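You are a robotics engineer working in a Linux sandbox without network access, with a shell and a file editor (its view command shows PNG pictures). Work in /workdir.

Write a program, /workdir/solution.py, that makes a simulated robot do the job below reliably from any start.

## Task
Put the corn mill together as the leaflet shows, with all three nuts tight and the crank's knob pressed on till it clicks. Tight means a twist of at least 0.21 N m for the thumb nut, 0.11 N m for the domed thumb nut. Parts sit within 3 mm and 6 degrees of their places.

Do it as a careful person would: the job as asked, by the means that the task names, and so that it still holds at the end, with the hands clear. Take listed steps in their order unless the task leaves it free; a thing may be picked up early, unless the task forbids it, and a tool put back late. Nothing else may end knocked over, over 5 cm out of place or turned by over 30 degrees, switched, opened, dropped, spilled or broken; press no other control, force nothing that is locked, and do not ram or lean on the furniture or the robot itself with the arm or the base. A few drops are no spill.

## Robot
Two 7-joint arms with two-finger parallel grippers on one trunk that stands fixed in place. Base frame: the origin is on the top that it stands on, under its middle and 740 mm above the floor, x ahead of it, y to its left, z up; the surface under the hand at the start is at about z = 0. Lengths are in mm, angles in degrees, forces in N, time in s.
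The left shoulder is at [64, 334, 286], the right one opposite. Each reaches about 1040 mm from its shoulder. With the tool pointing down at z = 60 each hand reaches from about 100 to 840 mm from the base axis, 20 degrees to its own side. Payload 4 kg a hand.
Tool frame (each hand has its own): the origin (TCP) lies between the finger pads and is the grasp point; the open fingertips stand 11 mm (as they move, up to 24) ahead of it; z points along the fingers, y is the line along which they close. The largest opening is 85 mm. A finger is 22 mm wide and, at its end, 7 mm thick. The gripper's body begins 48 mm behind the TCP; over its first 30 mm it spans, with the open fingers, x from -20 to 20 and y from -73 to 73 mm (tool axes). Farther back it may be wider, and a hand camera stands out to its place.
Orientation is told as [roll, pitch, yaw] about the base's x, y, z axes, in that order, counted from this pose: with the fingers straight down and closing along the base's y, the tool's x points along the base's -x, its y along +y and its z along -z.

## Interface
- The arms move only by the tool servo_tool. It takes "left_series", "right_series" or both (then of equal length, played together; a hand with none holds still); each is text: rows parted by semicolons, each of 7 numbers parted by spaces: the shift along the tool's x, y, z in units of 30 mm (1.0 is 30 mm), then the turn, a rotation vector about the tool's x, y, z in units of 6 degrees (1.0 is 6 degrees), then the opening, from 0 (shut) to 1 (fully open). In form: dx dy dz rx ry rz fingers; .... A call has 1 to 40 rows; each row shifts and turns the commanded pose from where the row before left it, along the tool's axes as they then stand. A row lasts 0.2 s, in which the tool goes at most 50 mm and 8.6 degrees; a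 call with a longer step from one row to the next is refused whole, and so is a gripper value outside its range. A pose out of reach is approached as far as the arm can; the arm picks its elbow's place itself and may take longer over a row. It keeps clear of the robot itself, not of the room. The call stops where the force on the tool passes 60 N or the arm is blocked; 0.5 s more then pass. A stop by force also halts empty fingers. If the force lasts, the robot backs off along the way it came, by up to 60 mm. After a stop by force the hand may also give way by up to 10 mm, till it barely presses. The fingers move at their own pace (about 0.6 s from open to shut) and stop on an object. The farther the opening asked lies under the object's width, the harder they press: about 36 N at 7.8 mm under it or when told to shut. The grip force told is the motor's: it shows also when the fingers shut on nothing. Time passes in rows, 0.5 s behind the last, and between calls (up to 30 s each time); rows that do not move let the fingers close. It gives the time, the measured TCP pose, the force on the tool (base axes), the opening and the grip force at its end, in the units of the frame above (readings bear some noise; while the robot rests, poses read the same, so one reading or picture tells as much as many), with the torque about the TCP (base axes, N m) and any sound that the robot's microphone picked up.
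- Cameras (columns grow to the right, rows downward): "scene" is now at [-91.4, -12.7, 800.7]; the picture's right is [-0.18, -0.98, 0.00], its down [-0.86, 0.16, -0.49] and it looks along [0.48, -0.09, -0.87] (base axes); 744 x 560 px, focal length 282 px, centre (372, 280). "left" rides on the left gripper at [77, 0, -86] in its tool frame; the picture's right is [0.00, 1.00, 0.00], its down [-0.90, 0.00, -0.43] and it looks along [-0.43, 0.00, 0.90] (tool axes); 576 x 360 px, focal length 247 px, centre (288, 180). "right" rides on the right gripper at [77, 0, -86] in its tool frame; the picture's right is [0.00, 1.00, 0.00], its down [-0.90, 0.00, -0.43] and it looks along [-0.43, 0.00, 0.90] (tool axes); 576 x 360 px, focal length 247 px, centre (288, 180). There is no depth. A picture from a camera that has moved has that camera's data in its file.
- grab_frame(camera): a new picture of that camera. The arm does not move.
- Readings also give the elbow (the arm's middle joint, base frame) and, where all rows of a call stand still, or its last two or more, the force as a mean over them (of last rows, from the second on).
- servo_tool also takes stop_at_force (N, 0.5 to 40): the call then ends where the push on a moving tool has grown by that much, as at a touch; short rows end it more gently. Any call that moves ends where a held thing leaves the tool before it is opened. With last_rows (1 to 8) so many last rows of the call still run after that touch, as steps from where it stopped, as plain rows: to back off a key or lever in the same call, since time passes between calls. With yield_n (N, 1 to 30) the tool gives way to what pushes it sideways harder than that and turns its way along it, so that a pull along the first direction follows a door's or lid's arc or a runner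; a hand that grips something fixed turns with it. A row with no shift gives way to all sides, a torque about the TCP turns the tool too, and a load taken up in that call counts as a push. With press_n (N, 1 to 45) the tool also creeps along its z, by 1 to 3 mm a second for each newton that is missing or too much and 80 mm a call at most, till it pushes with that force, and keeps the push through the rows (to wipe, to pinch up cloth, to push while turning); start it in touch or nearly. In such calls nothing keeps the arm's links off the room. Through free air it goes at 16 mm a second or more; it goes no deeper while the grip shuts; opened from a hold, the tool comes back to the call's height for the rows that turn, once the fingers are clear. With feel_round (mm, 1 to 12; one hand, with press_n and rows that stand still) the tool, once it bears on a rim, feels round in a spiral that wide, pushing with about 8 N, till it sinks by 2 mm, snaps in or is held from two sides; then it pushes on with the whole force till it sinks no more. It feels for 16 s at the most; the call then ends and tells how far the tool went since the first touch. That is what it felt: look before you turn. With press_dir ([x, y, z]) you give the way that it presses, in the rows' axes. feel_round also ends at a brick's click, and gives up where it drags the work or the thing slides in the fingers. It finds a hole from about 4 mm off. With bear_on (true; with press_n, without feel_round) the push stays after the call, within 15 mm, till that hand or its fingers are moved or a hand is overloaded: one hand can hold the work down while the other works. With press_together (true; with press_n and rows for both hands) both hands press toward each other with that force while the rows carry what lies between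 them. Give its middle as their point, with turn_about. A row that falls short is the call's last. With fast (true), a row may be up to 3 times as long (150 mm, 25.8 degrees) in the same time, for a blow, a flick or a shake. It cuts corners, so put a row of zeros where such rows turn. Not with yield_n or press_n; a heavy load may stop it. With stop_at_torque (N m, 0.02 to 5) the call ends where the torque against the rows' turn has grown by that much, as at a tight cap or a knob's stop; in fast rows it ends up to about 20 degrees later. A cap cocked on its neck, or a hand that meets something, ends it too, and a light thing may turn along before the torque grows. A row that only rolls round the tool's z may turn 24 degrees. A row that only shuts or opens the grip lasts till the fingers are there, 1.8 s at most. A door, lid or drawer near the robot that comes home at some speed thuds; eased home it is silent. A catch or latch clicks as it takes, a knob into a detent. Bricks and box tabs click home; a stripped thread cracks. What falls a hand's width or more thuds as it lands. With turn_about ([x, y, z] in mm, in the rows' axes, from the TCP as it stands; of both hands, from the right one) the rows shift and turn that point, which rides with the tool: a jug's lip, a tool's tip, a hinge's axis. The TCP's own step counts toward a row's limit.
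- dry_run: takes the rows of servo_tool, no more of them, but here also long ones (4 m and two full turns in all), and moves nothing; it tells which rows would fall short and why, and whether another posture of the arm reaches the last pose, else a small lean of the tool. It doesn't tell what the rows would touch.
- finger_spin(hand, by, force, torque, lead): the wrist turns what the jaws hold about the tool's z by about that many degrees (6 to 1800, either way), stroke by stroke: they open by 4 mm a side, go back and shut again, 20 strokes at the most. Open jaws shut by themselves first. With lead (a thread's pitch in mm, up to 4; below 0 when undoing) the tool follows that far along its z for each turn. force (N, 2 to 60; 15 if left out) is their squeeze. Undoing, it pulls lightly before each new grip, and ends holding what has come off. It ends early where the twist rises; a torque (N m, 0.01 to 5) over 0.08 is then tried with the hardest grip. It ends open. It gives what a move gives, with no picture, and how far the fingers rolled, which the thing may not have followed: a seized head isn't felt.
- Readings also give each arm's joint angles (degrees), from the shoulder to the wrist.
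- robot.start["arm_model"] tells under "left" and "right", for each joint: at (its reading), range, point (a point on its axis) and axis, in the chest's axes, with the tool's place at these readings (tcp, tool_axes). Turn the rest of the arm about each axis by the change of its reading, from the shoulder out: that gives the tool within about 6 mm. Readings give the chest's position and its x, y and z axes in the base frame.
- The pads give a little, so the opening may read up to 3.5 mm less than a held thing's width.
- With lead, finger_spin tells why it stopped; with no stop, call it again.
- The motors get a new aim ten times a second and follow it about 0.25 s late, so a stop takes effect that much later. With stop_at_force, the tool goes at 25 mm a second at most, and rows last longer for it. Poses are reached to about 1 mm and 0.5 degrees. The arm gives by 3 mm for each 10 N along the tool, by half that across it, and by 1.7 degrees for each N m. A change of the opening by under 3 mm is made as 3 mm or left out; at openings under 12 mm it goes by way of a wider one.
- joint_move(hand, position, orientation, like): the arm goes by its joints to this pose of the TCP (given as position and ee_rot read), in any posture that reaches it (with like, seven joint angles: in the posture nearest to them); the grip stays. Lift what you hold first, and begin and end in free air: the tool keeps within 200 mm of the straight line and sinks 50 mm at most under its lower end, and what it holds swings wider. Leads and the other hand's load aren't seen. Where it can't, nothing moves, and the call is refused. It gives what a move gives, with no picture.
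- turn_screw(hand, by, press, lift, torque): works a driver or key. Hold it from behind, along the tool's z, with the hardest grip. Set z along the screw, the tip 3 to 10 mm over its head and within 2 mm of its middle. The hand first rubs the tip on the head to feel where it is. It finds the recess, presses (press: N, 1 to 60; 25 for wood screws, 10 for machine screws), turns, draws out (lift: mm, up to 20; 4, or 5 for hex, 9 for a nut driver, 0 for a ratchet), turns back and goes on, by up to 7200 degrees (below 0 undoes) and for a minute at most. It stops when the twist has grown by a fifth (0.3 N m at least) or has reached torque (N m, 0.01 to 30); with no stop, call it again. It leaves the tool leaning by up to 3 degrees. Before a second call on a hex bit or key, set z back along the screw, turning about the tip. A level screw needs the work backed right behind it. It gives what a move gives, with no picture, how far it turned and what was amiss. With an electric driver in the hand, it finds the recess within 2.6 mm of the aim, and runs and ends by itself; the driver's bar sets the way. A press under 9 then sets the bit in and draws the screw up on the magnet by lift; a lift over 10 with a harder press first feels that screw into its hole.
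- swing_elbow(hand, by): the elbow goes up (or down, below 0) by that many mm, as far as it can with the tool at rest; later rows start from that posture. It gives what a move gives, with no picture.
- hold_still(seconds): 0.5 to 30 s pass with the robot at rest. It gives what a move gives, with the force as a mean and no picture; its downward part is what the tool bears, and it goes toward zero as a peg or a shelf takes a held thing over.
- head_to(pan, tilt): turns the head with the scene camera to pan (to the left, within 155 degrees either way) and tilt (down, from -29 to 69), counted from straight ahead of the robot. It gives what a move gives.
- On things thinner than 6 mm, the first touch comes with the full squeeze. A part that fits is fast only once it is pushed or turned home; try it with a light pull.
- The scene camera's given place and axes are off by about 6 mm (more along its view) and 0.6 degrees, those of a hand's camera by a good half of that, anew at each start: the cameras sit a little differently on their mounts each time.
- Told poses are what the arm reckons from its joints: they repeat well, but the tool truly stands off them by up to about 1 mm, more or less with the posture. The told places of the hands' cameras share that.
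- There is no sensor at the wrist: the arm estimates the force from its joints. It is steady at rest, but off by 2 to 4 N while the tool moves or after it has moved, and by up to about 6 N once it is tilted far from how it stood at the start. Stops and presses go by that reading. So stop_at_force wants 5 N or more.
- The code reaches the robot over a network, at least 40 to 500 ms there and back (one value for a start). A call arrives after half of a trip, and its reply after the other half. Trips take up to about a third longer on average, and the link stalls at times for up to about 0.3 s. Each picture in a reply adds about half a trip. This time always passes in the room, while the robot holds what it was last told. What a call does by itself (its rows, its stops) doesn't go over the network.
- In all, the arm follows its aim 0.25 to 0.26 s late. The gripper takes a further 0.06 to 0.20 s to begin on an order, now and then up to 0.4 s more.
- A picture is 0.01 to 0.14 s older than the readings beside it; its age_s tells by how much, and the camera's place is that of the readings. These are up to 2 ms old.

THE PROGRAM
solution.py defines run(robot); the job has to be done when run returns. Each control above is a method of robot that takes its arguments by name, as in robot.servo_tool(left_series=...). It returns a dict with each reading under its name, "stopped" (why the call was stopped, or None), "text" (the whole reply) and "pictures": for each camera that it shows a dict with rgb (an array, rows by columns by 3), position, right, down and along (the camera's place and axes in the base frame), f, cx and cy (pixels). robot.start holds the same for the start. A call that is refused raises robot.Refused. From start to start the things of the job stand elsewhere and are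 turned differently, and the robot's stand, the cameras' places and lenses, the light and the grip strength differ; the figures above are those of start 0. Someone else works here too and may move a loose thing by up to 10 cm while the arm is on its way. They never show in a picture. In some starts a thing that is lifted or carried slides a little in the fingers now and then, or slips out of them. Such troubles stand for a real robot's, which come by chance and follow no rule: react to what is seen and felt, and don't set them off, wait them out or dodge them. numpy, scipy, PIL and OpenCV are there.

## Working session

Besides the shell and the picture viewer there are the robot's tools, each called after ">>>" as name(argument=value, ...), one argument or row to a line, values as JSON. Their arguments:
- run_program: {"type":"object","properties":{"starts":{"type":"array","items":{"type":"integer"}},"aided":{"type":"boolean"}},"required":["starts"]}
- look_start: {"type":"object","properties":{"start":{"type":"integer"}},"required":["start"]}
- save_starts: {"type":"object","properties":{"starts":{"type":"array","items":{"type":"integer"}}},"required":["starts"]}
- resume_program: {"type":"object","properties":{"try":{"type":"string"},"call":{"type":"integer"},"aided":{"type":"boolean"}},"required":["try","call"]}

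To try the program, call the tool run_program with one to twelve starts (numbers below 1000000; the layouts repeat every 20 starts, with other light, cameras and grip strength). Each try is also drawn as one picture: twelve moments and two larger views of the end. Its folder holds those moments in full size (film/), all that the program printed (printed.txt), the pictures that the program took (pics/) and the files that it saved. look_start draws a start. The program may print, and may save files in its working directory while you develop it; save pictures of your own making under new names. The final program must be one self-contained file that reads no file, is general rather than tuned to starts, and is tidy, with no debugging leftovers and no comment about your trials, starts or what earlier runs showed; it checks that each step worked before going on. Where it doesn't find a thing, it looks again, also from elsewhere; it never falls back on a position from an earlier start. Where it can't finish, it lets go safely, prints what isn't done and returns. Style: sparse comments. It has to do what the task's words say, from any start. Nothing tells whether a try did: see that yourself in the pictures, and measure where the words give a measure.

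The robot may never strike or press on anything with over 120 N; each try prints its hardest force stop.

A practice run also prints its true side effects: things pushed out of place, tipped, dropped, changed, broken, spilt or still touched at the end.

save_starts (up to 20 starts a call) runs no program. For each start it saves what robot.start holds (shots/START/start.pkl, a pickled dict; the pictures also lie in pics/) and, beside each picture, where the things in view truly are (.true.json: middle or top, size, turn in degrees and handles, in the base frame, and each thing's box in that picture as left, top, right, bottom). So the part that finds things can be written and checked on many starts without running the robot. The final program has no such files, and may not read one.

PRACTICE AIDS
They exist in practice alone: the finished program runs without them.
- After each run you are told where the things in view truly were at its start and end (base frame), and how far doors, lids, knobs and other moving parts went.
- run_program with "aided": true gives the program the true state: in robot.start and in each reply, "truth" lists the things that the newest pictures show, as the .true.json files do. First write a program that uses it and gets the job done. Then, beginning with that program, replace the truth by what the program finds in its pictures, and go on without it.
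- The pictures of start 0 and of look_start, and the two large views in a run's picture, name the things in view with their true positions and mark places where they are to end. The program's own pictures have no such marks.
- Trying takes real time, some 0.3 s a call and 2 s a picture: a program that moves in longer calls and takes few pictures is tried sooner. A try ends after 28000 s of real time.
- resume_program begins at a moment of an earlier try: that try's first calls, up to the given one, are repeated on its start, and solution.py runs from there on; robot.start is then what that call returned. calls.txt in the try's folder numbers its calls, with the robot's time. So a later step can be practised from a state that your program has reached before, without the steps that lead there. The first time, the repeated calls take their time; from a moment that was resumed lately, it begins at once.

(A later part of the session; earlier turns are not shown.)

View /workdir/m.png

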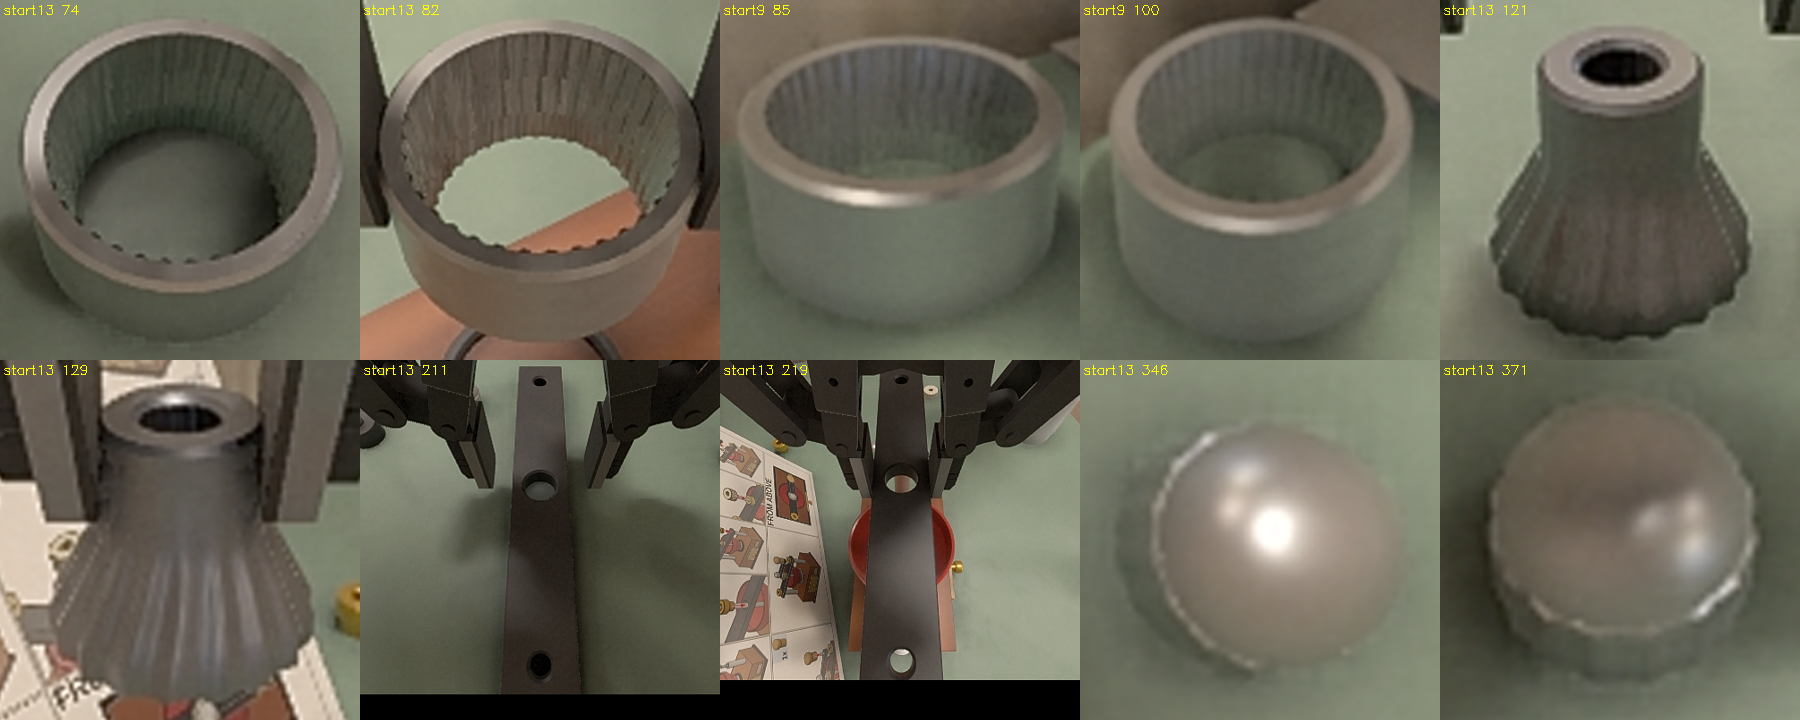

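```bash
cd /workdir; wc -l src/*.py dev/*.py; cat src/a_geom.py src/b_solid.py
```

```text
    93 src/a_geom.py
   181 src/b_solid.py
    49 src/c_models.py
   102 src/d_kin.py
   316 src/e_motion.py
   102 src/f_view.py
   103 src/g_fit.py
   257 src/h_find.py
   149 src/i_plan.py
   228 src/j_scout.py
   238 src/k_job.py
   290 src/l_steps.py
    53 dev/base.py
    13 dev/build.py
    68 dev/bundle.py
    11 dev/chk_survey.py
    21 dev/crops.py
    52 dev/data.py
    15 dev/drops.py
    70 dev/dry.py
    22 dev/fake.py
    25 dev/grid.py
    47 dev/harness.py
    22 dev/inhand.py
    17 dev/inhand2.py
    50 dev/kin.py
    23 dev/layouts.py
    13 dev/lib.py
    31 dev/logs.py
    17 dev/mont.py
    27 dev/params.py
    22 dev/refusals.py
    50 dev/run_aided.py
    20 dev/run_dev.py
    19 dev/run_scout.py
    87 dev/run_side.py
    41 dev/run_survey.py
     5 dev/show_ims.py
    20 dev/side.py
    22 dev/slides.py
    32 dev/survey_core.py
    14 dev/svy.py
    32 dev/t_boost.py
    26 dev/t_col.py
    10 dev/t_crank.py
    13 dev/t_dr.py
    28 dev/t_find.py
    13 dev/t_fit.py
    14 dev/t_ident.py
     5 dev/t_leaf.py
    12 dev/t_leaf2.py
    17 dev/t_map.py
    48 dev/t_pads.py
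    16 dev/t_park.py
    25 dev/t_plan.py
    18 dev/t_rest.py
    14 dev/t_spot.py
    22 dev/t_table.py
     7 dev/tl.py
  3357 total
"""Puts the corn mill together, step by step as its leaflet shows."""
import contextlib
import functools
import itertools
import math

import cv2
import numpy as np
from scipy.spatial.transform import Rotation

X, Y, Z = np.eye(3)
FINGERS_DOWN = np.diag([-1.0, 1.0, -1.0])
FULL_GAP = 85.3


class Trouble(Exception):
    """A step did not work out."""


class NoWay(Trouble):
    """An arm cannot get somewhere; nothing has been touched."""


class NoPlan(Trouble):
    """No arm and no grip will do."""


# ---------------------------------------------------------------- geometry

def first(pair):
    return pair[0]


def unit(v):
    return v / np.maximum(np.linalg.norm(v, axis=-1, keepdims=True), 1e-9)


def wrap(angle, period=360.0):
    return (angle + period / 2) % period - period / 2


def shift(x=0.0, y=0.0, z=0.0):
    T = np.eye(4)
    T[:3, 3] = x, y, z
    return T


def turn(axis, degrees):
    T = np.eye(4)
    T[:3, :3] = Rotation.from_rotvec(np.asarray(axis) * degrees, degrees=True).as_matrix()
    return T


def pose(R, p):
    T = np.eye(4)
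    T[:3, :3], T[:3, 3] = R, p
    return T


def inverse(T):
    return pose(T[:3, :3].T, -T[:3, :3].T @ T[:3, 3])


def apply(T, points):
    return np.asarray(points) @ T[:3, :3].T + T[:3, 3]


def raised(T, by):
    return shift(z=by) @ T


def heading(v):
    return math.degrees(math.atan2(v[1], v[0]))


def angle_between(a, b):
    return math.degrees(math.acos(np.clip(unit(a) @ unit(b), -1, 1)))


def rotvec(T):
    return Rotation.from_matrix(T[:3, :3]).as_rotvec(degrees=True)


def tool_pose(p, yaw, tilt=0.0):
    """Fingers down at p; yaw 0 has the camera on the -x side, and a positive tilt lowers the camera."""
    return shift(*p) @ turn(Z, yaw) @ turn(Y, -tilt) @ pose(FINGERS_DOWN, np.zeros(3))


def between(A, B, step, degrees):
    """Poses on the straight way from A to B, without A."""
    d, r = B[:3, 3] - A[:3, 3], rotvec(inverse(A) @ B)
    n = max(1, math.ceil(np.linalg.norm(d) / step), math.ceil(np.linalg.norm(r) / degrees))
    return [shift(*(d * k / n)) @ A @ turn(r, k / n) for k in range(1, n + 1)]


# ---------------------------------------------------------------- solids
# An edge is a set of rows (point, tangent).

def segment(a, b, step):
    n = max(1, round(np.linalg.norm(b - a) / step))
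    return np.hstack([a + np.outer((np.arange(n) + 0.5) / n, b - a), np.tile(unit(b - a), (n, 1))])


def circle(radius, z, step):
    a = np.linspace(0, 2 * np.pi, max(6, round(2 * np.pi * radius / step)), endpoint=False)
    return np.stack([radius * np.cos(a), radius * np.sin(a), z + 0 * a, -np.sin(a), np.cos(a), 0 * a], 1)


def moved(T, edges):
    return np.hstack([apply(T, edges[:, :3]), edges[:, 3:] @ T[:3, :3].T])


class Box:
    def __init__(self, xs, ys, zs, look=None, T=np.eye(4)):
        spans = np.array([xs, ys, zs], float)
        self.T, self.half = T @ shift(*spans.mean(1)), np.abs(spans[:, 1] - spans[:, 0]) / 2
        self.back, self.look = inverse(self.T), look

    def distance(self, points):
        d = np.abs(apply(self.back, points)) - self.half
        return np.linalg.norm(np.maximum(d, 0), axis=-1) + np.minimum(d.max(-1), 0)

    def edges(self, eye, step):
        corners = np.array(list(itertools.product((-1, 1), repeat=3)))
        return moved(self.T, np.vstack([segment(a * self.half, b * self.half, step)
                                        for a, b in itertools.combinations(corners, 2) if np.sum(a != b) == 1]))

    def skin(self, step):
        ticks = [np.linspace(-h, h, max(3, math.ceil(2 * h / step) + 1)) for h in self.half]
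        points = np.stack(np.meshgrid(*ticks), -1).reshape(-1, 3)
        return apply(self.T, points[np.any(np.abs(points) == self.half, 1)])


class Lathe:
    """A body of revolution about z; its section is given counterclockwise as (radius, height)."""
    STEP, PAD = 0.25, 12.0

    def __init__(self, section, look=None, T=np.eye(4)):
        self.section, self.look, self.T, self.back = np.array(section, float), look, T, inverse(T)
        self.sides = list(zip(self.section, np.roll(self.section, -1, 0)))
        self.low = np.array([0.0, self.section[:, 1].min() - self.PAD])
        self.high = self.section.max(0) + self.PAD

    def field(self):
        ticks = [np.arange(a, b + self.STEP, self.STEP) for a, b in zip(self.low, self.high)]
        grid = np.stack(np.meshgrid(*ticks, indexing='ij'), -1)
        nearest, inside = np.full(grid.shape[:2], np.inf), np.zeros(grid.shape[:2], bool)
        for a, b in self.sides:
            if a[0] == b[0] == 0:
                continue
            t = np.clip((grid - a) @ (b - a) / ((b - a) @ (b - a)), 0, 1)
            nearest = np.minimum(nearest, np.linalg.norm(grid - a - t[..., None] * (b - a), axis=-1))
            if a[1] != b[1]:
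                crossing = a[0] + (grid[..., 1] - a[1]) * (b[0] - a[0]) / (b[1] - a[1])
                inside ^= ((a[1] > grid[..., 1]) != (b[1] > grid[..., 1])) & (grid[..., 0] < crossing)
        return np.where(inside, -nearest, nearest)

    def distance(self, points):
        p = apply(self.back, points)
        rz = np.stack([np.hypot(p[..., 0], p[..., 1]), p[..., 2]], -1)
        near = np.clip(rz, self.low, self.high)
        i = np.rint((near - self.low) / self.STEP).astype(int)
        return self.field[i[..., 0], i[..., 1]] + np.linalg.norm(rz - near, axis=-1) * 0.9

    def edges(self, eye, step):
        """Sharp rims, and the outline as seen from the eye."""
        eye = apply(self.back, eye)
        off, azimuth = math.hypot(*eye[:2]), math.atan2(eye[1], eye[0])
        normals = [unit(np.array([b[1] - a[1], a[0] - b[0]])) for a, b in self.sides]
        found = []
        for (a, b), n, before in zip(self.sides, normals, np.roll(normals, 1, 0)):
            if a[0] > 0:
                rim = circle(a[0], a[1], step)
                to_eye = np.stack([rim[:, :2] @ eye[:2] / a[0] - a[0], eye[2] - rim[:, 2]], 1)
                found.append(rim[(n @ before < 0.65) | ((to_eye @ n > 0) != (to_eye @ before > 0))])
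            level = n[0] * a[0] - n[1] * (eye[2] - a[1])
            if n[0] > 0 and abs(level) < n[0] * off:
                for angle in azimuth + np.array([-1, 1]) * math.acos(level / (n[0] * off)):
                    ends = [np.array([r * math.cos(angle), r * math.sin(angle), z]) for r, z in (a, b)]
                    found.append(segment(*ends, step))
        return moved(self.T, np.vstack(found))

    def skin(self, step):
        rings = [circle(r, z, step)[:, :3] for a, b in self.sides if a[0] + b[0] > 0
                 for r, z in np.linspace(a, b, math.ceil(np.linalg.norm(b - a) / step), endpoint=False) if r > 0]
        return apply(self.T, np.vstack(rings))


def tube(outer, inner, low, high, look=None, T=np.eye(4)):
    return Lathe([(inner, low), (outer, low), (outer, high), (inner, high)], look, T)


class Model:
    """A thing's shape. Holes are (x, y, z, radius) of rims on its top; period is its symmetry about z, 0 if round."""

    def __init__(self, name, *solids, holes=(), period=0):
        self.name, self.solids, self.holes, self.period = name, solids, holes, period
        self.look = solids[0].look

    def hull(self):
        points = np.vstack([solid.skin(7.0) for solid in self.solids])
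        points = points[self.distance(points) > -0.3]
        return points[np.unique(np.rint(points / 5), axis=0, return_index=True)[1]]

    def middle(self):
        return (self.hull.min(0) + self.hull.max(0)) / 2 * ([1, 1, 1] if self.period else Z)

    def radius(self):
        return np.linalg.norm(self.hull - self.middle, axis=1).max()

    def distance(self, points):
        return functools.reduce(np.minimum, [solid.distance(points) for solid in self.solids])

    def edges(self, eye, step):
        edges = np.vstack([solid.edges(eye, step) for solid in self.solids if solid.look]
                          + [moved(shift(x, y), circle(r, z, step)) for x, y, z, r in self.holes])
        return edges[self.distance(edges[:, :3]) > -0.3]

    def hides(self, points, eye, slack=0.3):
        """Which of the points it hides from the eye."""
        rays, length = unit(eye - points), np.linalg.norm(eye - points, axis=1)
        along = np.sum((self.middle - points) * rays, 1)
        room = self.radius ** 2 - np.sum((self.middle - points) ** 2, 1) + along ** 2
        half = np.sqrt(np.maximum(room, 0))
        t, end = np.maximum(along - half, 0.6), np.minimum(along + half, length)
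        hidden, open_ = np.zeros(len(points), bool), np.flatnonzero(t < end)
        while len(open_):
            d = self.distance(points[open_] + rays[open_] * t[open_, None])
            hidden[open_] = d < -slack
            t[open_] += np.maximum(d + slack, 0.8 + 0.015 * t[open_])
            open_ = open_[~hidden[open_] & (t[open_] < end[open_])]
        return hidden


class Thing:
    """A thing in the room. It may ride on a base: another thing, or the arm that holds it."""

    def __init__(self, model, T, base=None, lost=False):
        self.model, self.name, self.own, self.base, self.lost = model, model.name, T, base, lost

    @property
    def root(self):
        return self.base.root if isinstance(self.base, Thing) else self

    @property
    def T(self):
        return self.base.T @ self.own if self.base else self.own

    @T.setter
    def T(self, T):
        self.own = inverse(self.base.T) @ T if self.base else T

    @property
    def centre(self):
        return apply(self.T, self.model.middle)

    @property
    def hull(self):
        return apply(self.T, self.model.hull)

    def ride_on(self, base):
        T, self.base = self.T, base
        self.T = T

    def distance(self, points):
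        return self.model.distance(apply(inverse(self.T), points))

    def hides(self, points, eye, slack=0.3):
        back = inverse(self.T)
        return self.model.hides(apply(back, points), apply(back, eye), slack)
```

```bash
cd /workdir; cat src/c_models.py src/d_kin.py
```

```text
# ---------------------------------------------------------------- the parts, each upright on z = 0
# Rims are drawn at the middle of their bevels.

POST_X, PIN_X = 88.0, 80.0
CASE = Model(
    'case',
    Box((-101.8, 101.8), (-59.8, 59.8), (51.8, 73.6), 'brown'), Box((-107.6, 107.6), (-67.6, 67.6), (0.5, 6.5), 'grey'),
    Box((-101.8, -41), (-59.8, 59.8), (6.5, 51.8), 'brown'), Box((41, 101.8), (-59.8, 59.8), (6.5, 51.8), 'brown'),
    Box((-41, 41), (-59.8, 59.8), (6.5, 11.8), 'brown'), Box((-41, 41), (50, 59.8), (11.8, 51.8), 'brown'),
    tube(34, 28.5, 73.6, 80.7, 'grey'), tube(10, 5.1, 73.6, 79.8, 'brass'),
    *[tube(3.9, 0, 73.6, 176, 'grey', shift(x)) for x in (-POST_X, POST_X)], period=360)
DRAWER = Model(
    'drawer',
    Box((-45.6, 45.6), (-46.3, -38.7), (0.5, 43.4), 'wood'), Box((-35.2, 35.2), (-38.7, 60.6), (0.2, 4.6), 'wood'),
    Box((-40, -35.2), (-38.7, 64), (0.2, 36.2), 'wood'), Box((35.2, 40), (-38.7, 64), (0.2, 36.2), 'wood'),
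    Box((-35.2, 35.2), (60.6, 65.4), (0.2, 34.3), 'wood'),
    tube(8.7, 0, 53, 64.7, 'brass', shift(z=23.5) @ turn(X, 90)), period=360)
RING_BURR = Model('ring burr', Lathe([(23.3, 0.5), (27.7, 0.5), (27.7, 24.8), (26.8, 25.7), (23.3, 25.7)], 'grey'))
HOLDER = Model('spindle holder', Box((-26.9, 26.9), (-26.9, 26.9), (0.3, 27.6), 'wood'), period=90)
SPINDLE = Model(
    'spindle', Lathe([(0, 0.3), (4.9, 0.3), (4.9, 20), (8.9, 20), (8.9, 22.7), (4.9, 22.7), (4.9, 129.8), (3.3, 129.8),
                      (3.3, 141), (2.7, 141), (2.7, 151.5), (0, 151.5)], 'grey'), period=90)
CONE_BURR = Model('cone burr', Lathe([(5.6, 0.5), (18.7, 0.5), (18.7, 3.3), (10.4, 20), (10.4, 31.8), (5.6, 31.8)], 'grey'))
HOPPER = Model('hopper', Lathe([(28.5, 0.5), (33, 0.5), (33, 10.8), (52.8, 39.6), (52.8, 55.8), (49.8, 55.8), (49.8, 42),
                                (24.4, 10.4), (24.4, 7), (28.5, 7)], 'red'))
SLEEVE = Model('sleeve', tube(9.9, 4.8, 0.5, 76, 'grey'))
BRIDGE = Model('bridge', Box((-104.7, 104.7), (-15.8, 15.8), (0.5, 11.6), 'grey'),
               holes=[(-POST_X, 0, 11.6, 5.2), (0, 0, 11.6, 10.1), (POST_X, 0, 11.6, 5.2)], period=180)
BUSH = Model('bush', Lathe([(5.4, 0.5), (8.9, 0.5), (8.9, 12.4), (13.4, 12.4), (13.4, 23.2), (5.4, 23.2)], 'brass'))
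THUMB_NUT = Model('thumb nut', Lathe([(4.5, 0.5), (9.3, 0.5), (9.3, 3.5), (14.6, 3.5), (14.6, 14.3), (4.5, 14.3)], 'brass'))
SETTING_RING = Model('setting ring', tube(16.8, 5, 0.5, 15.2, 'cream'))
CRANK = Model('crank', tube(11.9, 0, 0.5, 11.3, 'grey'), tube(10.9, 0, 0.5, 11.3, 'grey', shift(PIN_X)),
              Box((9.5, PIN_X - 8.3), (-6.7, 6.7), (0.5, 11), 'grey'), tube(3.9, 0, 11.3, 31.5, 'grey', shift(PIN_X)),
              Box((-3.5, 3.5), (-3.5, 3.5), (11.2, 11.3), 'grey'), period=360)
DOMED_NUT = Model('domed nut', Lathe([(0, 0.5), (12.4, 0.5), (12.4, 9.8), (11, 13.5), (8.2, 16.7), (4, 18.6), (0, 19)],
                                     'grey'))
KNOB = Model('knob', Lathe([(4.5, 0), (12.3, 0), (12.8, 21.6), (16.1, 28.2), (16.1, 37.4), (13.4, 41.1), (5.4, 44.8),
                            (0, 44.8), (0, 21), (4.5, 21)], 'wood'))
LEANING = shift(y=-96) @ turn(X, -27)
LEAFLET = Model('leaflet', Box((-210, 210), (0, 3), (0, 297), 'grey', LEANING),
                Box((-207, 207), (3, 140), (3, 294), None, LEANING), period=360)

MAST = Model('mast', tube(50, 0, 0, 90), Box((-115, 68), (-28, 28), (85, 110)),
             tube(24, 0, 0, 690, T=shift(z=100) @ turn(Y, -14.2)), Box((-200, -112), (-65, 65), (745, 880)))
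PEDESTAL = tube(50, 0, 0, 290)
SHOULDER = Lathe([(0, 0), (62, 0), (62, 210), (85, 230), (85, 420), (0, 420)])
COARSE_HAND = np.array([[0, 0, -10, 60], [0, 0, -70, 80], [20, 0, -140, 80]], float)


# ---------------------------------------------------------------- the arm's shape

def fingertip(gap):
    """How far the fingertips stand ahead of the TCP at this opening."""
    return math.sqrt(57.5 ** 2 - (gap / 2 - 5.7) ** 2) - 33.0


def beads(a, b, radius, count):
    return [[*p, radius] for p in np.linspace(a, b, count)]


def hand_spheres(gap):
    """The gripper as spheres (x, y, z, radius) in the tool frame."""
    y, tip, share = gap / 2, fingertip(gap), gap / FULL_GAP
    spheres = []
    for s in (-1, 1):
        for x in (-7.5, 0, 7.5):
            spheres += beads((x, s * (y + 3.7), tip - 3.7), (x, s * (y + 3.7), tip - 34), 3.9, 6)
            spheres += beads((x, s * (y + 10), tip - 10), (x, s * (y + 10), tip - 34), 4.5, 4)
        for x in (-9, 9):
            spheres += beads((x, s * (y + 20), tip - 47), (x, s * (55 + 9 * share), -63 - 22 * share), 10, 6)
            spheres += beads((x, s * (y + 9), tip - 43), (x, s * 13, -76), 10, 5)
        spheres += [[0, s * 28, -78, 22], [77, s * 8, -95, 20]]
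        spheres += beads((60, s * 10, -165), (60, s * 32, -165), 24, 2)
    spheres += [[0, 0, -68, 21], [50, 0, -112, 10]] + beads((0, 0, -118), (0, 0, -178), 43, 3)
    return np.array(spheres)


class Chain:
    """Kinematics of one arm, from the model that the robot tells."""
    LINKS = ((1, 2, 2, 62), (2, 3, 3, 58), (3, 3, 1, 68), (3, 4, 4, 52), (4, 5, 2, 50), (5, 6, 3, 48))

    def __init__(self, model, chest):
        self.zero, self.limits = np.array(model['at']), np.array(model['range'])
        self.points, self.axes = np.array(model['point']) + chest, unit(np.array(model['axis']))
        self.cross = [np.cross(a, -np.eye(3)) for a in self.axes]
        self.tool = pose(Rotation.from_matrix(np.array(model['tool_axes']).T).as_matrix(),
                         np.array(model['tcp']) + chest)
        T, points, axes = self.forward(np.zeros(7))
        self.shoulder = np.array([*points[0, :2], points[1, 2]])
        self.upper, self.fore, self.hand = np.diff([points[1, 2], points[3, 2], points[5, 2], T[2, 3]])
        self.signs = np.sign(axes.sum(1))

    def forward(self, q):
        """Tool pose, joint points and joint axes, for one posture or a stack of them."""
        a = np.radians(np.asarray(q) - self.zero)[..., None, None]
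        R, t = np.eye(3), np.zeros(3)
        points, axes = np.empty((2, *a.shape[:-2], 3))
        for i, K in enumerate(self.cross):
            points[..., i, :], axes[..., i, :] = R @ self.points[i] + t, R @ self.axes[i]
            R = R @ (np.eye(3) + np.sin(a[..., i, :, :]) * K + (1 - np.cos(a[..., i, :, :])) * (K @ K))
            t = points[..., i, :] - R @ self.points[i]
        T = np.zeros((*a.shape[:-3], 4, 4))
        T[..., :3, :3], T[..., :3, 3], T[..., 3, 3] = R @ self.tool[:3, :3], R @ self.tool[:3, 3] + t, 1
        return T, points, axes

    def refine(self, T, q):
        """The posture near q that reaches T with the third joint unchanged."""
        q, free = np.array(q, float), [0, 1, 3, 4, 5, 6]
        for _ in range(20):
            now, points, axes = self.forward(q)
            error = np.r_[T[:3, 3] - now[:3, 3], 300 * np.radians(rotvec(T @ inverse(now)))]
            if np.linalg.norm(error) < 0.3:
                return q
            J = np.vstack([np.cross(axes, now[:3, 3] - points).T, 300 * axes.T])[:, free]
            step = np.degrees(np.linalg.solve(J.T @ J + 25 * np.eye(6), J.T @ error))
            q[free] += step * min(1, 25 / np.abs(step).max())
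        return None

    def posture(self, T):
        """The elbow-up posture for a tool pose, or None."""
        reach = T[:3, 3] - self.hand * T[:3, 2] - self.shoulder
        d, u, f = np.linalg.norm(reach), self.upper, self.fore
        if not 240 < d < u + f - 2:
            return None
        bend = math.degrees(math.acos((d * d - u * u - f * f) / (2 * u * f)))
        lean = angle_between(reach, Z) - math.degrees(math.acos((u * u + d * d - f * f) / (2 * u * d)))
        q = np.array([heading(reach), lean, 0, bend, 0, 0, 0]) * self.signs
        W = self.forward(q)[0][:3, :3].T @ T[:3, :3]
        q[4:] = np.array([heading(-W[:, 2]), angle_between(W[:, 2], Z), -heading(W[2])]) * self.signs[4:]
        q = self.refine(T, q)
        if q is not None and abs(q[6]) > self.limits[6, 1] - 15:  # the elbow swings out to relieve the wrist
            swung = [self.refine(T, q + [0, 0, by, 0, 0, 0, 0]) for by in (-20, 20)]
            q = max([q] + [other for other in swung if other is not None], key=self.slack)
        return q if q is not None and self.slack(q) > 0 else None

    def slack(self, q):
        """Degrees left to the nearest joint limit, less a reserve."""
        return np.minimum(q - self.limits[:, 0], self.limits[:, 1] - q).min() - 2.0

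    def spheres(self, qs, hand):
        """Centres (postures, spheres, 3) and radii of the links, then of the given tool-frame spheres."""
        T, points, _ = self.forward(np.atleast_2d(qs))
        centres, radii = [], []
        for a, b, count, radius in self.LINKS:
            for t in np.arange(count) / count:
                centres.append(points[:, a] * (1 - t) + points[:, b] * t)
                radii.append(radius)
        in_hand = np.einsum('nij,sj->nsi', T[:, :3, :3], hand[:, :3]) + T[:, None, :3, 3]
        return np.concatenate([np.stack(centres, 1), in_hand], 1), np.r_[radii, hand[:, 3]]
```

```bash
cd /workdir; cat src/e_motion.py src/f_view.py
```

```text
# ---------------------------------------------------------------- room and motion

def load_spheres(model, in_hand):
    return np.c_[apply(in_hand, model.hull), np.full(len(model.hull), 1.5)]


def gaps(some, others):
    """The least gap between two sets of spheres (centres by posture, radii), for each posture."""
    (a, ra), (b, rb) = some, others
    return (np.linalg.norm(a[:, :, None] - b[:, None], axis=-1) - ra[:, None] - rb).min((1, 2))


class Room:
    """The table with its two walls, and everything that stands on it."""
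    HALF = np.array([400.0, 600.0])

    def __init__(self):
        self.table, self.inventory, self.arms, self.mast, self.sounds = None, [], [], Thing(MAST, np.eye(4)), ''
        self.errand = None  # the arm that set out last, and where to
        self.floor = 290.0  # the arms travel above this, as things not yet found may be that tall

    @property
    def things(self):
        """The things whose places are known."""
        return [thing for thing in self.inventory if not thing.root.lost]

    @property
    def loose(self):
        return [thing for thing in self.things if thing.base is None and thing.model not in (CASE, HOLDER, LEAFLET)]

    def the(self, model):
        return next(thing for thing in self.inventory if thing.model is model)

    def wall_distance(self, points):
        p = apply(inverse(self.table), points)
        return np.minimum(self.HALF[0] - p[..., 0], self.HALF[1] + p[..., 1])

    def edge_distance(self, points):
        return (self.HALF - np.abs(apply(inverse(self.table), points)[..., :2])).min(-1)

    def fixed_distance(self, points):
        """Distance to the mast and to the arms' pedestals."""
        d = MAST.distance(points)
        for arm in self.arms:
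            d = np.minimum(d, PEDESTAL.distance(points - arm.foot))
        return d

    def look(self, arm=None):
        """A new picture from that arm's camera, or from the head's."""
        name = arm.name if arm else 'scene'
        picture = self.arms[0].robot.grab_frame(camera=name)['pictures'][name]
        return self.view(picture, arm)

    def view(self, picture, arm=None):
        view = View(picture)
        if arm:
            view.tool, view.T = arm.T, arm.T @ arm.camera
        parts = [a.chain.spheres(a.q, hand_spheres(a.gap)) for a in self.arms]
        centres, radii = np.vstack([c[0] for c, _ in parts]), np.concatenate([r for _, r in parts]) + 1.2
        ahead = np.linalg.norm(centres - view.eye, axis=1) > radii + 20
        view.arm, view.spheres = arm, (centres[ahead], radii[ahead])
        return view

    def clearance(self, arm, qs, hand, ignore=(), other=True):
        """Free space round the hand at each posture. The links and the robot itself get extra room."""
        centres, radii = arm.chain.spheres(qs, hand)
        links = len(radii) - len(hand)
        radii[:links] += 5
        d = np.minimum.reduce([self.wall_distance(centres) - 10, self.fixed_distance(centres) - 12,
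                               SHOULDER.distance(centres - arm.twin.foot)])
        d[:, :3] = np.inf
        d[:, 3:links] = np.minimum(d[:, 3:links], centres[:, 3:links, 2])
        for thing in self.things:
            if thing not in ignore and thing is not arm.load:
                near = np.linalg.norm(centres - thing.centre, axis=-1) < thing.model.radius + radii + 60
                if near.any():
                    d[near] = np.minimum(d[near], thing.distance(centres[near]))
        free = np.minimum((d - radii).min(1), gaps((centres[:, links:], radii[links:]), (centres[:, :5], radii[:5] - 8)))
        if other:
            free = np.minimum(free, gaps((centres, radii + 10), arm.twin.body(arm.twin.q)))
        return np.minimum(free, 60.0)


class Arm:
    PARK = np.array([0.0, -22.0, 0.0, 100.0, 0.0, 102.0, 0.0])
    HIGH = (5, 85), (-5, 95), (15, 60), (-22, 100), (-10, 80)

    def __init__(self, robot, name, room):
        self.robot, self.name, self.room = robot, name, room
        self.chain = Chain(robot.start['arm_model'][name], np.array(robot.start['chest position']))
        self.foot = self.chain.shoulder * [1, 1, 0]
        self.load, self.grip, self.opening, self.busy, self.setbacks = None, None, 1.0, False, []
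        self.read(robot.start)
        self.aim, self.lens = self.T, View(robot.start['pictures'][name])
        self.camera = inverse(self.T) @ self.lens.T
        room.arms.append(self)

    @property
    def twin(self):
        return self.room.arms[self is self.room.arms[0]]

    def read(self, reply):
        def get(key):
            return np.array(reply[f'{self.name}_{key}'], float)
        self.reply = reply
        R = Rotation.from_euler('xyz', get('ee_rot'), degrees=True).as_matrix() @ FINGERS_DOWN
        self.T, self.q, self.gap = pose(R, get('position')), get('joint angles'), float(get('finger_gap'))
        self.force, self.torque = get('contact_force'), get('wrist_torque')  # dev
        self.squeeze = float(get('finger_force'))

    def call(self, tool, **arguments):
        try:
            reply = getattr(self.robot, tool)(**arguments)
        except self.robot.Refused as refusal:
            self.take_in(self.robot.hold_still(seconds=0.5))
            self.aim = self.T
            raise NoWay(f'the {self.name} arm refuses: {refusal}') from refusal
        return self.take_in(reply)

    def take_in(self, reply):
        self.room.sounds += str(reply.get('heard', ''))
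        for arm in self.room.arms:
            arm.read(reply)
        for arm in self.room.arms:
            if arm.load and (arm.gap < arm.grip.width - 3.5 or arm is self and 'left the tool' in (reply['stopped'] or '')):
                thing, arm.load, arm.aim = arm.load, None, arm.T
                thing.ride_on(None)
                thing.lost = True
                raise Trouble(f'the {thing.name} slipped out of the fingers')
        return reply

    def reluctance(self, tool):
        """What counts against a tool pose after setbacks thereabouts; too many bar it."""
        cost = sum(2 + 2 * (np.linalg.norm(rotvec(inverse(T) @ tool)) < 20) for T in self.setbacks
                   if np.linalg.norm((T - tool)[:2, 3]) < 60)
        return cost if cost < 16 else np.inf

    def spheres(self):
        hand = hand_spheres(self.gap)
        if self.load is None:
            return hand
        return np.vstack([hand, load_spheres(self.load.model, self.load.own)])

    def body(self, qs, hand=None):
        """The arm's moving parts and its load, as the other arm has to reckon with them."""
        if hand is None:
            hand = hand_spheres(self.gap)[::2] if self.busy else COARSE_HAND
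        if self.load:
            hand = np.vstack([hand, [*apply(self.load.own, self.load.model.middle), self.load.model.radius]])
        centres, radii = self.chain.spheres(qs, hand)
        return centres[:, 1:], radii[1:]

    def rows(self, poses):
        rows, last = [], self.aim
        for T in poses:
            step = inverse(last) @ T
            rows.append(' '.join(f'{v:.5f}' for v in [*step[:3, 3] / 30, *rotvec(step) / 6, self.opening]))
            last = T
        return '; '.join(rows)

    def play(self, poses, **options):
        """Runs the tool through the poses; tells why it stopped, or None."""
        for i in range(0, len(poses), 40):
            chunk = poses[i:i + 40]
            reply = self.call('servo_tool', **{f'{self.name}_series': self.rows(chunk)}, **options)
            self.aim = chunk[-1]
            if reply['stopped'] or 'press_n' in options:
                self.aim = self.T
            if reply['stopped']:
                return reply['stopped']
        return None

    def line(self, *goals, step=40.0, degrees=8.0, **options):
        poses = [self.aim]
        for goal in goals:
            poses += between(poses[-1], goal, step, degrees)
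        return self.play(poses[1:], **options)

    def go(self, *goals, **options):
        """As line, where nothing should be in the way."""
        stopped = self.line(*goals, **options)
        if stopped:
            raise Trouble(f'the {self.name} arm was stopped: {stopped}')

    def press(self, force, poses, **options):
        """Runs through the poses while pushing down."""
        self.play(poses, press_n=force, press_dir=(-self.T[2, :3]).tolist(), **options)

    def fingers(self, gap):
        self.opening = float(np.clip(gap / FULL_GAP, 0, 1))
        return self.play([self.aim])

    def joint_way_is_free(self, a, b, hand, margin):
        n = 2 + int(np.abs(b - a).max() / 3)
        qs = np.linspace(a, b, n)
        centres, radii = self.chain.spheres(qs[[0, -1]], hand)
        floor = min(self.room.floor, (centres[..., 2] - radii)[:, 3:].min() - 3)
        centres, radii = self.chain.spheres(qs, hand)
        if (centres[..., 2] - radii)[:, 3:].min() < floor:
            return False
        free = self.room.clearance(self, qs, hand)
        ramp = np.abs(qs - a).max(1) * 0.7, np.abs(qs - b).max(1) * 0.7
        return bool(np.all(free >= np.minimum(margin, np.minimum(free[0] + ramp[0], free[-1] + ramp[1]) - 1)))

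    def joint_way(self, goal, margin=20.0):
        """Postures that lead to the goal without touching anything, or None."""
        hand = self.spheres()

        def free(a, b):
            return self.joint_way_is_free(a, b, hand, margin)
        if free(self.q, goal):
            return [goal]
        vias = [np.array([self.q[0] + share * (goal[0] - self.q[0]), lean, 0, bend, 0, 180 - lean - bend, q7])
                for share in (0.0, 0.5, 1.0) for lean, bend in self.HIGH for q7 in {self.q[6], goal[6]}]
        vias = [v for v, room in zip(vias, self.room.clearance(self, np.array(vias), hand))
                if room > margin and self.chain.slack(v) > 0]
        outs, ins = [v for v in vias if free(self.q, v)], [v for v in vias if free(v, goal)]
        ways = [[a, goal] if a is b else [a, b, goal] for a in outs for b in ins]
        ways.sort(key=lambda way: np.abs(np.diff([self.q, *way], axis=0)).max(1).sum() + 30 * len(way))
        return next((w for w in ways if len(w) == 2 or free(w[0], w[1])), None) or self.sampled_way(goal, free, margin)

    def sampled_way(self, goal, free, margin):
        """Grows a tree of free steps from either end till the two meet."""
        random, hand = np.random.default_rng(0), self.spheres()
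        trees = [[[self.q]], [[goal]]]
        spread = np.array([50, 40, 0, 40, 30, 30, 50])
        low, high = np.minimum(self.q, goal) - spread, np.maximum(self.q, goal) + spread
        low[1] = max(low[1], -25)
        for k in range(600):
            target = np.clip(random.uniform(low, high), *(self.chain.limits + [8, -8]).T)
            branch = min(trees[k % 2], key=lambda way: np.abs(way[-1] - target).max())
            q = branch[-1] + (target - branch[-1]) * min(1, 35 / np.abs(target - branch[-1]).max())
            centres, radii = self.chain.spheres(q, hand)
            if (centres[0, :, 2] - radii).min() < 150 or self.chain.forward(q)[0][2, 2] > -0.3:
                continue
            if self.room.clearance(self, q, hand)[0] < margin or not free(branch[-1], q):
                continue
            trees[k % 2].append(branch + [q])
            other = min(trees[1 - k % 2], key=lambda way: np.abs(way[-1] - q).max())
            if free(q, other[-1]):
                rest, way = (branch + [q] + other[::-1])[::1 - 2 * (k % 2)], [self.q]
                while len(rest) > 1:
                    rest = rest[next(i for i in range(len(rest) - 1, 0, -1) if i == 1 or free(rest[0], rest[i])):]
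                    way.append(rest[0])
                return way[1:]
        return None

    def joint_step(self, q, T=None, depth=0):
        T = self.chain.forward(q)[0] if T is None else T
        angles = Rotation.from_matrix(T[:3, :3] @ FINGERS_DOWN).as_euler('xyz', degrees=True)
        try:
            reply = self.call('joint_move', hand=self.name, position=T[:3, 3].tolist(), orientation=angles.tolist(),
                              like=q.tolist())
        except NoWay:
            if depth == 2:
                raise
            self.joint_step((self.q + q) / 2, None, depth + 1)
            return self.joint_step(q, T, depth + 1)
        self.aim = self.T if reply['stopped'] else T
        return reply['stopped']

    def follow(self, way, T=None):
        for via in way:
            stopped = self.joint_step(via, T if via is way[-1] else None)
            if stopped:
                raise Trouble(f'the {self.name} arm was stopped: {stopped}')
            if np.abs(self.q - via).max() > 25 and via is not way[-1]:
                raise NoWay(f'the {self.name} arm took another posture')

    def back_out(self):
        """From a tight spot, takes the tool a short straight way into the open; tells whether it did."""
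        hand = self.spheres()
        here = self.room.clearance(self, self.q, hand)[0]
        best = here + 15, None
        for way in unit(np.array(list(itertools.product((-1, 0, 1), (-1, 0, 1), (0.2, 1))))):
            qs = [self.chain.refine(shift(*way * far) @ self.T, self.q) for far in range(10, 101, 10)]
            if all(q is not None and self.chain.slack(q) > 0 for q in qs):
                free = self.room.clearance(self, np.array(qs), hand)
                if free.min() > min(here, 20) - 1:
                    best = max(best, (free[-1] + way[2], way), key=first)
        if best[1] is not None:
            self.go(shift(*best[1] * 100) @ self.T, step=5, stop_at_force=12)
        return best[1] is not None

    def park(self, *twin_bodies):
        """Draws the arm in, turned so that it leaves room for the other arm in these postures."""
        goals = [np.r_[swing, self.PARK[1:6], np.clip(self.q[6], -120, 120)] for swing in range(-150, 151, 30)]

        def cost(goal):
            return sum(max(100 - gaps(body, self.body(goal)).min(), 0) for body in twin_bodies) + abs(goal[0]) / 10
        for goal in sorted(goals, key=cost):
            if np.abs(goal - self.q)[:6].max() < 12:
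                return
            way = self.joint_way(goal) if self.room.clearance(self, goal, self.spheres())[0] > 25 else None
            if way:
                return self.follow(way)
        if self.back_out():
            self.park(*twin_bodies)

    def travel(self, T, then=()):
        """Takes the tool to T through free air. The other arm leaves room, also for the tool poses that follow."""
        self.room.errand, qs = (self, T), [self.chain.posture(P) for P in (T, *then)]
        if qs[0] is None:
            raise NoWay(f'the {self.name} arm does not reach there')
        twin, ends = self.twin, np.array([q for q in qs if q is not None])
        needed = self.body(np.vstack([np.linspace(self.q, qs[0], 8)[1:], ends]))
        if not twin.busy and gaps(needed, twin.body(twin.q)).min() < 60:
            twin.park(needed, self.body(ends))
        if gaps(self.body(ends, hand_spheres(self.gap)), twin.body(twin.q)).min() < 5:
            raise NoWay(f'the {twin.name} arm is in the way')
        way = self.joint_way(qs[0]) or self.back_out() and self.joint_way(qs[0])
        if not way:
            raise NoWay(f'the {self.name} arm has no free way')
        self.follow(way, T)


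# ---------------------------------------------------------------- pictures

def sureness(contrast):
    squared = np.maximum(contrast, 0) ** 2
    return squared / (squared + 0.014 ** 2)


class View:
    """A picture with its camera. Spheres (centres, radii) stand for the arms where they block the sight."""
    DIRECTIONS, SCALE = circle(1, 0, np.pi / 12)[:12, :2], 50000

    def __init__(self, picture):
        self.rgb, self.spheres, self.masks = picture['rgb'], None, None
        self.f, self.centre = picture['f'], np.array([picture['cx'], picture['cy']]) - 0.5
        axes = np.array([picture['right'], picture['down'], picture['along']]).T
        self.T = pose(Rotation.from_matrix(axes).as_matrix(), picture['position'])
        self.size = np.array(self.rgb.shape[1::-1])

    @property
    def eye(self):
        return self.T[:3, 3]

    def shows(self, points, things=(), border=4):
        pixels = self.project(points)
        shown = np.all((pixels > border) & (pixels < self.size - 1 - border), 1) & ((points - self.eye) @ self.T[:3, 2] > 20)
        for some in np.array_split(np.flatnonzero(shown), len(points) // 2000 + 1) if self.spheres else ():
            centres, radii, rays = self.spheres[0] - self.eye, self.spheres[1], points[some] - self.eye
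            towards = unit(rays) @ centres.T
            along = np.clip(towards, 0, np.linalg.norm(rays, axis=1)[:, None])
            shown[some] = np.all(np.sum(centres ** 2, 1) + along * (along - 2 * towards) > radii ** 2, 1)
        for thing in things:
            shown[shown] = ~thing.hides(points[shown], self.eye, -1.0)
        return shown

    def soft(self, blur):
        return cv2.GaussianBlur(self.rgb.astype(np.float32), (0, 0), blur)

    def unblocked(self, things, z):
        """For every third pixel, whether its sight reaches that level."""
        ground = self.on_level(self.pixels()[::3, ::3], z)
        return self.shows(ground.reshape(-1, 3), things, -1).reshape(ground.shape[:2])

    def full_size(self, picture):
        return cv2.resize(picture.astype(np.float32), tuple(self.size.tolist()))

    def contrast(self):
        """Relative contrast across each of the directions, in units of 1 / SCALE."""
        soft, log = self.soft(0.7), np.log(self.soft(0.9) + 15)
        tint = (log[..., 0] + log[..., 2]) / 2 - log[..., 1]
        tint = 0.45 * np.tanh((tint - np.percentile(tint, 25)) / 0.15)  # steel differs from the table only by this
        light = (cv2.GaussianBlur(soft.mean(2), (0, 0), 5)[..., None] + 30) * 3 ** 0.5
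        gx, gy = [np.dstack([cv2.Sobel(soft, -1, *d) / light, cv2.Sobel(tint, -1, *d)]) / 8 for d in ((1, 0), (0, 1))]
        xx, xy, yy = [np.sum(a * b, 2) for a, b in ((gx, gx), (gx, gy), (gy, gy))]
        across = [np.sqrt(np.abs(xx * c * c + 2 * xy * c * s + yy * s * s)) for c, s in self.DIRECTIONS.tolist()]
        return np.array([np.clip((a - 0.8 * across[i - 6]) * self.SCALE, 0, 65535) for i, a in enumerate(across)], np.uint16)

    def ridges(self):
        """How surely a sharp edge lies at each pixel (0 to 255), for each direction."""
        ridges = []
        for counts, direction in zip(self.contrast, self.DIRECTIONS):
            contrast = counts.astype(np.float32) / self.SCALE
            near, far = [[cv2.warpAffine(contrast, np.c_[np.eye(2), s * by * direction], contrast.shape[::-1])
                          for s in (-1, 1)] for by in (1, 3)]
            ridge = sureness(contrast - np.minimum(*far)) * (contrast >= np.maximum(*near))
            ridges.append((255 * np.maximum(ridge, 0.6 * cv2.dilate(ridge, np.ones((3, 3))))).astype(np.uint8))
        return np.array(ridges)

    def direction(self, normals):
        count = len(self.DIRECTIONS)
        return np.rint(np.arctan2(normals[..., 1], normals[..., 0]) / np.pi * count).astype(int) % count

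    def project(self, points):
        p = (points - self.T[:3, 3]) @ self.T[:3, :3]
        return self.centre + self.f * p[..., :2] / np.maximum(p[..., 2:], 1.0)

    def on_level(self, pixels, z=0.0):
        rays = np.concatenate([(pixels - self.centre) / self.f, np.ones_like(pixels[..., :1])], -1) @ self.T[:3, :3].T
        return self.T[:3, 3] + rays * ((z - self.T[2, 3]) / np.minimum(rays[..., 2], -1e-3))[..., None]

    def pixels(self):
        return np.stack(np.meshgrid(np.arange(self.size[0]), np.arange(self.size[1])), -1).astype(float)


def find_table(view):
    """The table's frame: x towards the back wall, -y towards the side wall."""
    log = np.log(view.soft(1.5) + 4)
    over_red, over_both = log[..., 1] - log[..., 0], log[..., 1] - (log[..., 0] + log[..., 2]) / 2
    ground = view.on_level(view.pixels())
    ahead = (np.abs(ground[..., 0] - 250) < 200) & (np.abs(ground[..., 1]) < 300)
    green = (over_both > 0.6 * np.median(over_both[ahead])) & (over_red > np.median(over_red[ahead]) - 0.12)
    green &= np.linalg.norm(ground[..., :2], axis=-1) < 1300
    green = cv2.morphologyEx(green.astype(np.uint8), cv2.MORPH_OPEN, np.ones((5, 5)))
    _, labels, stats, _ = cv2.connectedComponentsWithStats(green)
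    green = (green > 0) & (stats[labels, cv2.CC_STAT_AREA] > 300)
    middle, sides, angle = cv2.minAreaRect(ground[green][:, :2].astype(np.float32))
    if np.abs(np.sort(sides) / 2 - Room.HALF).max() > 40:
        return None
    return shift(*middle) @ turn(Z, wrap(angle + 90 * (sides[0] > sides[1]), 180))
```

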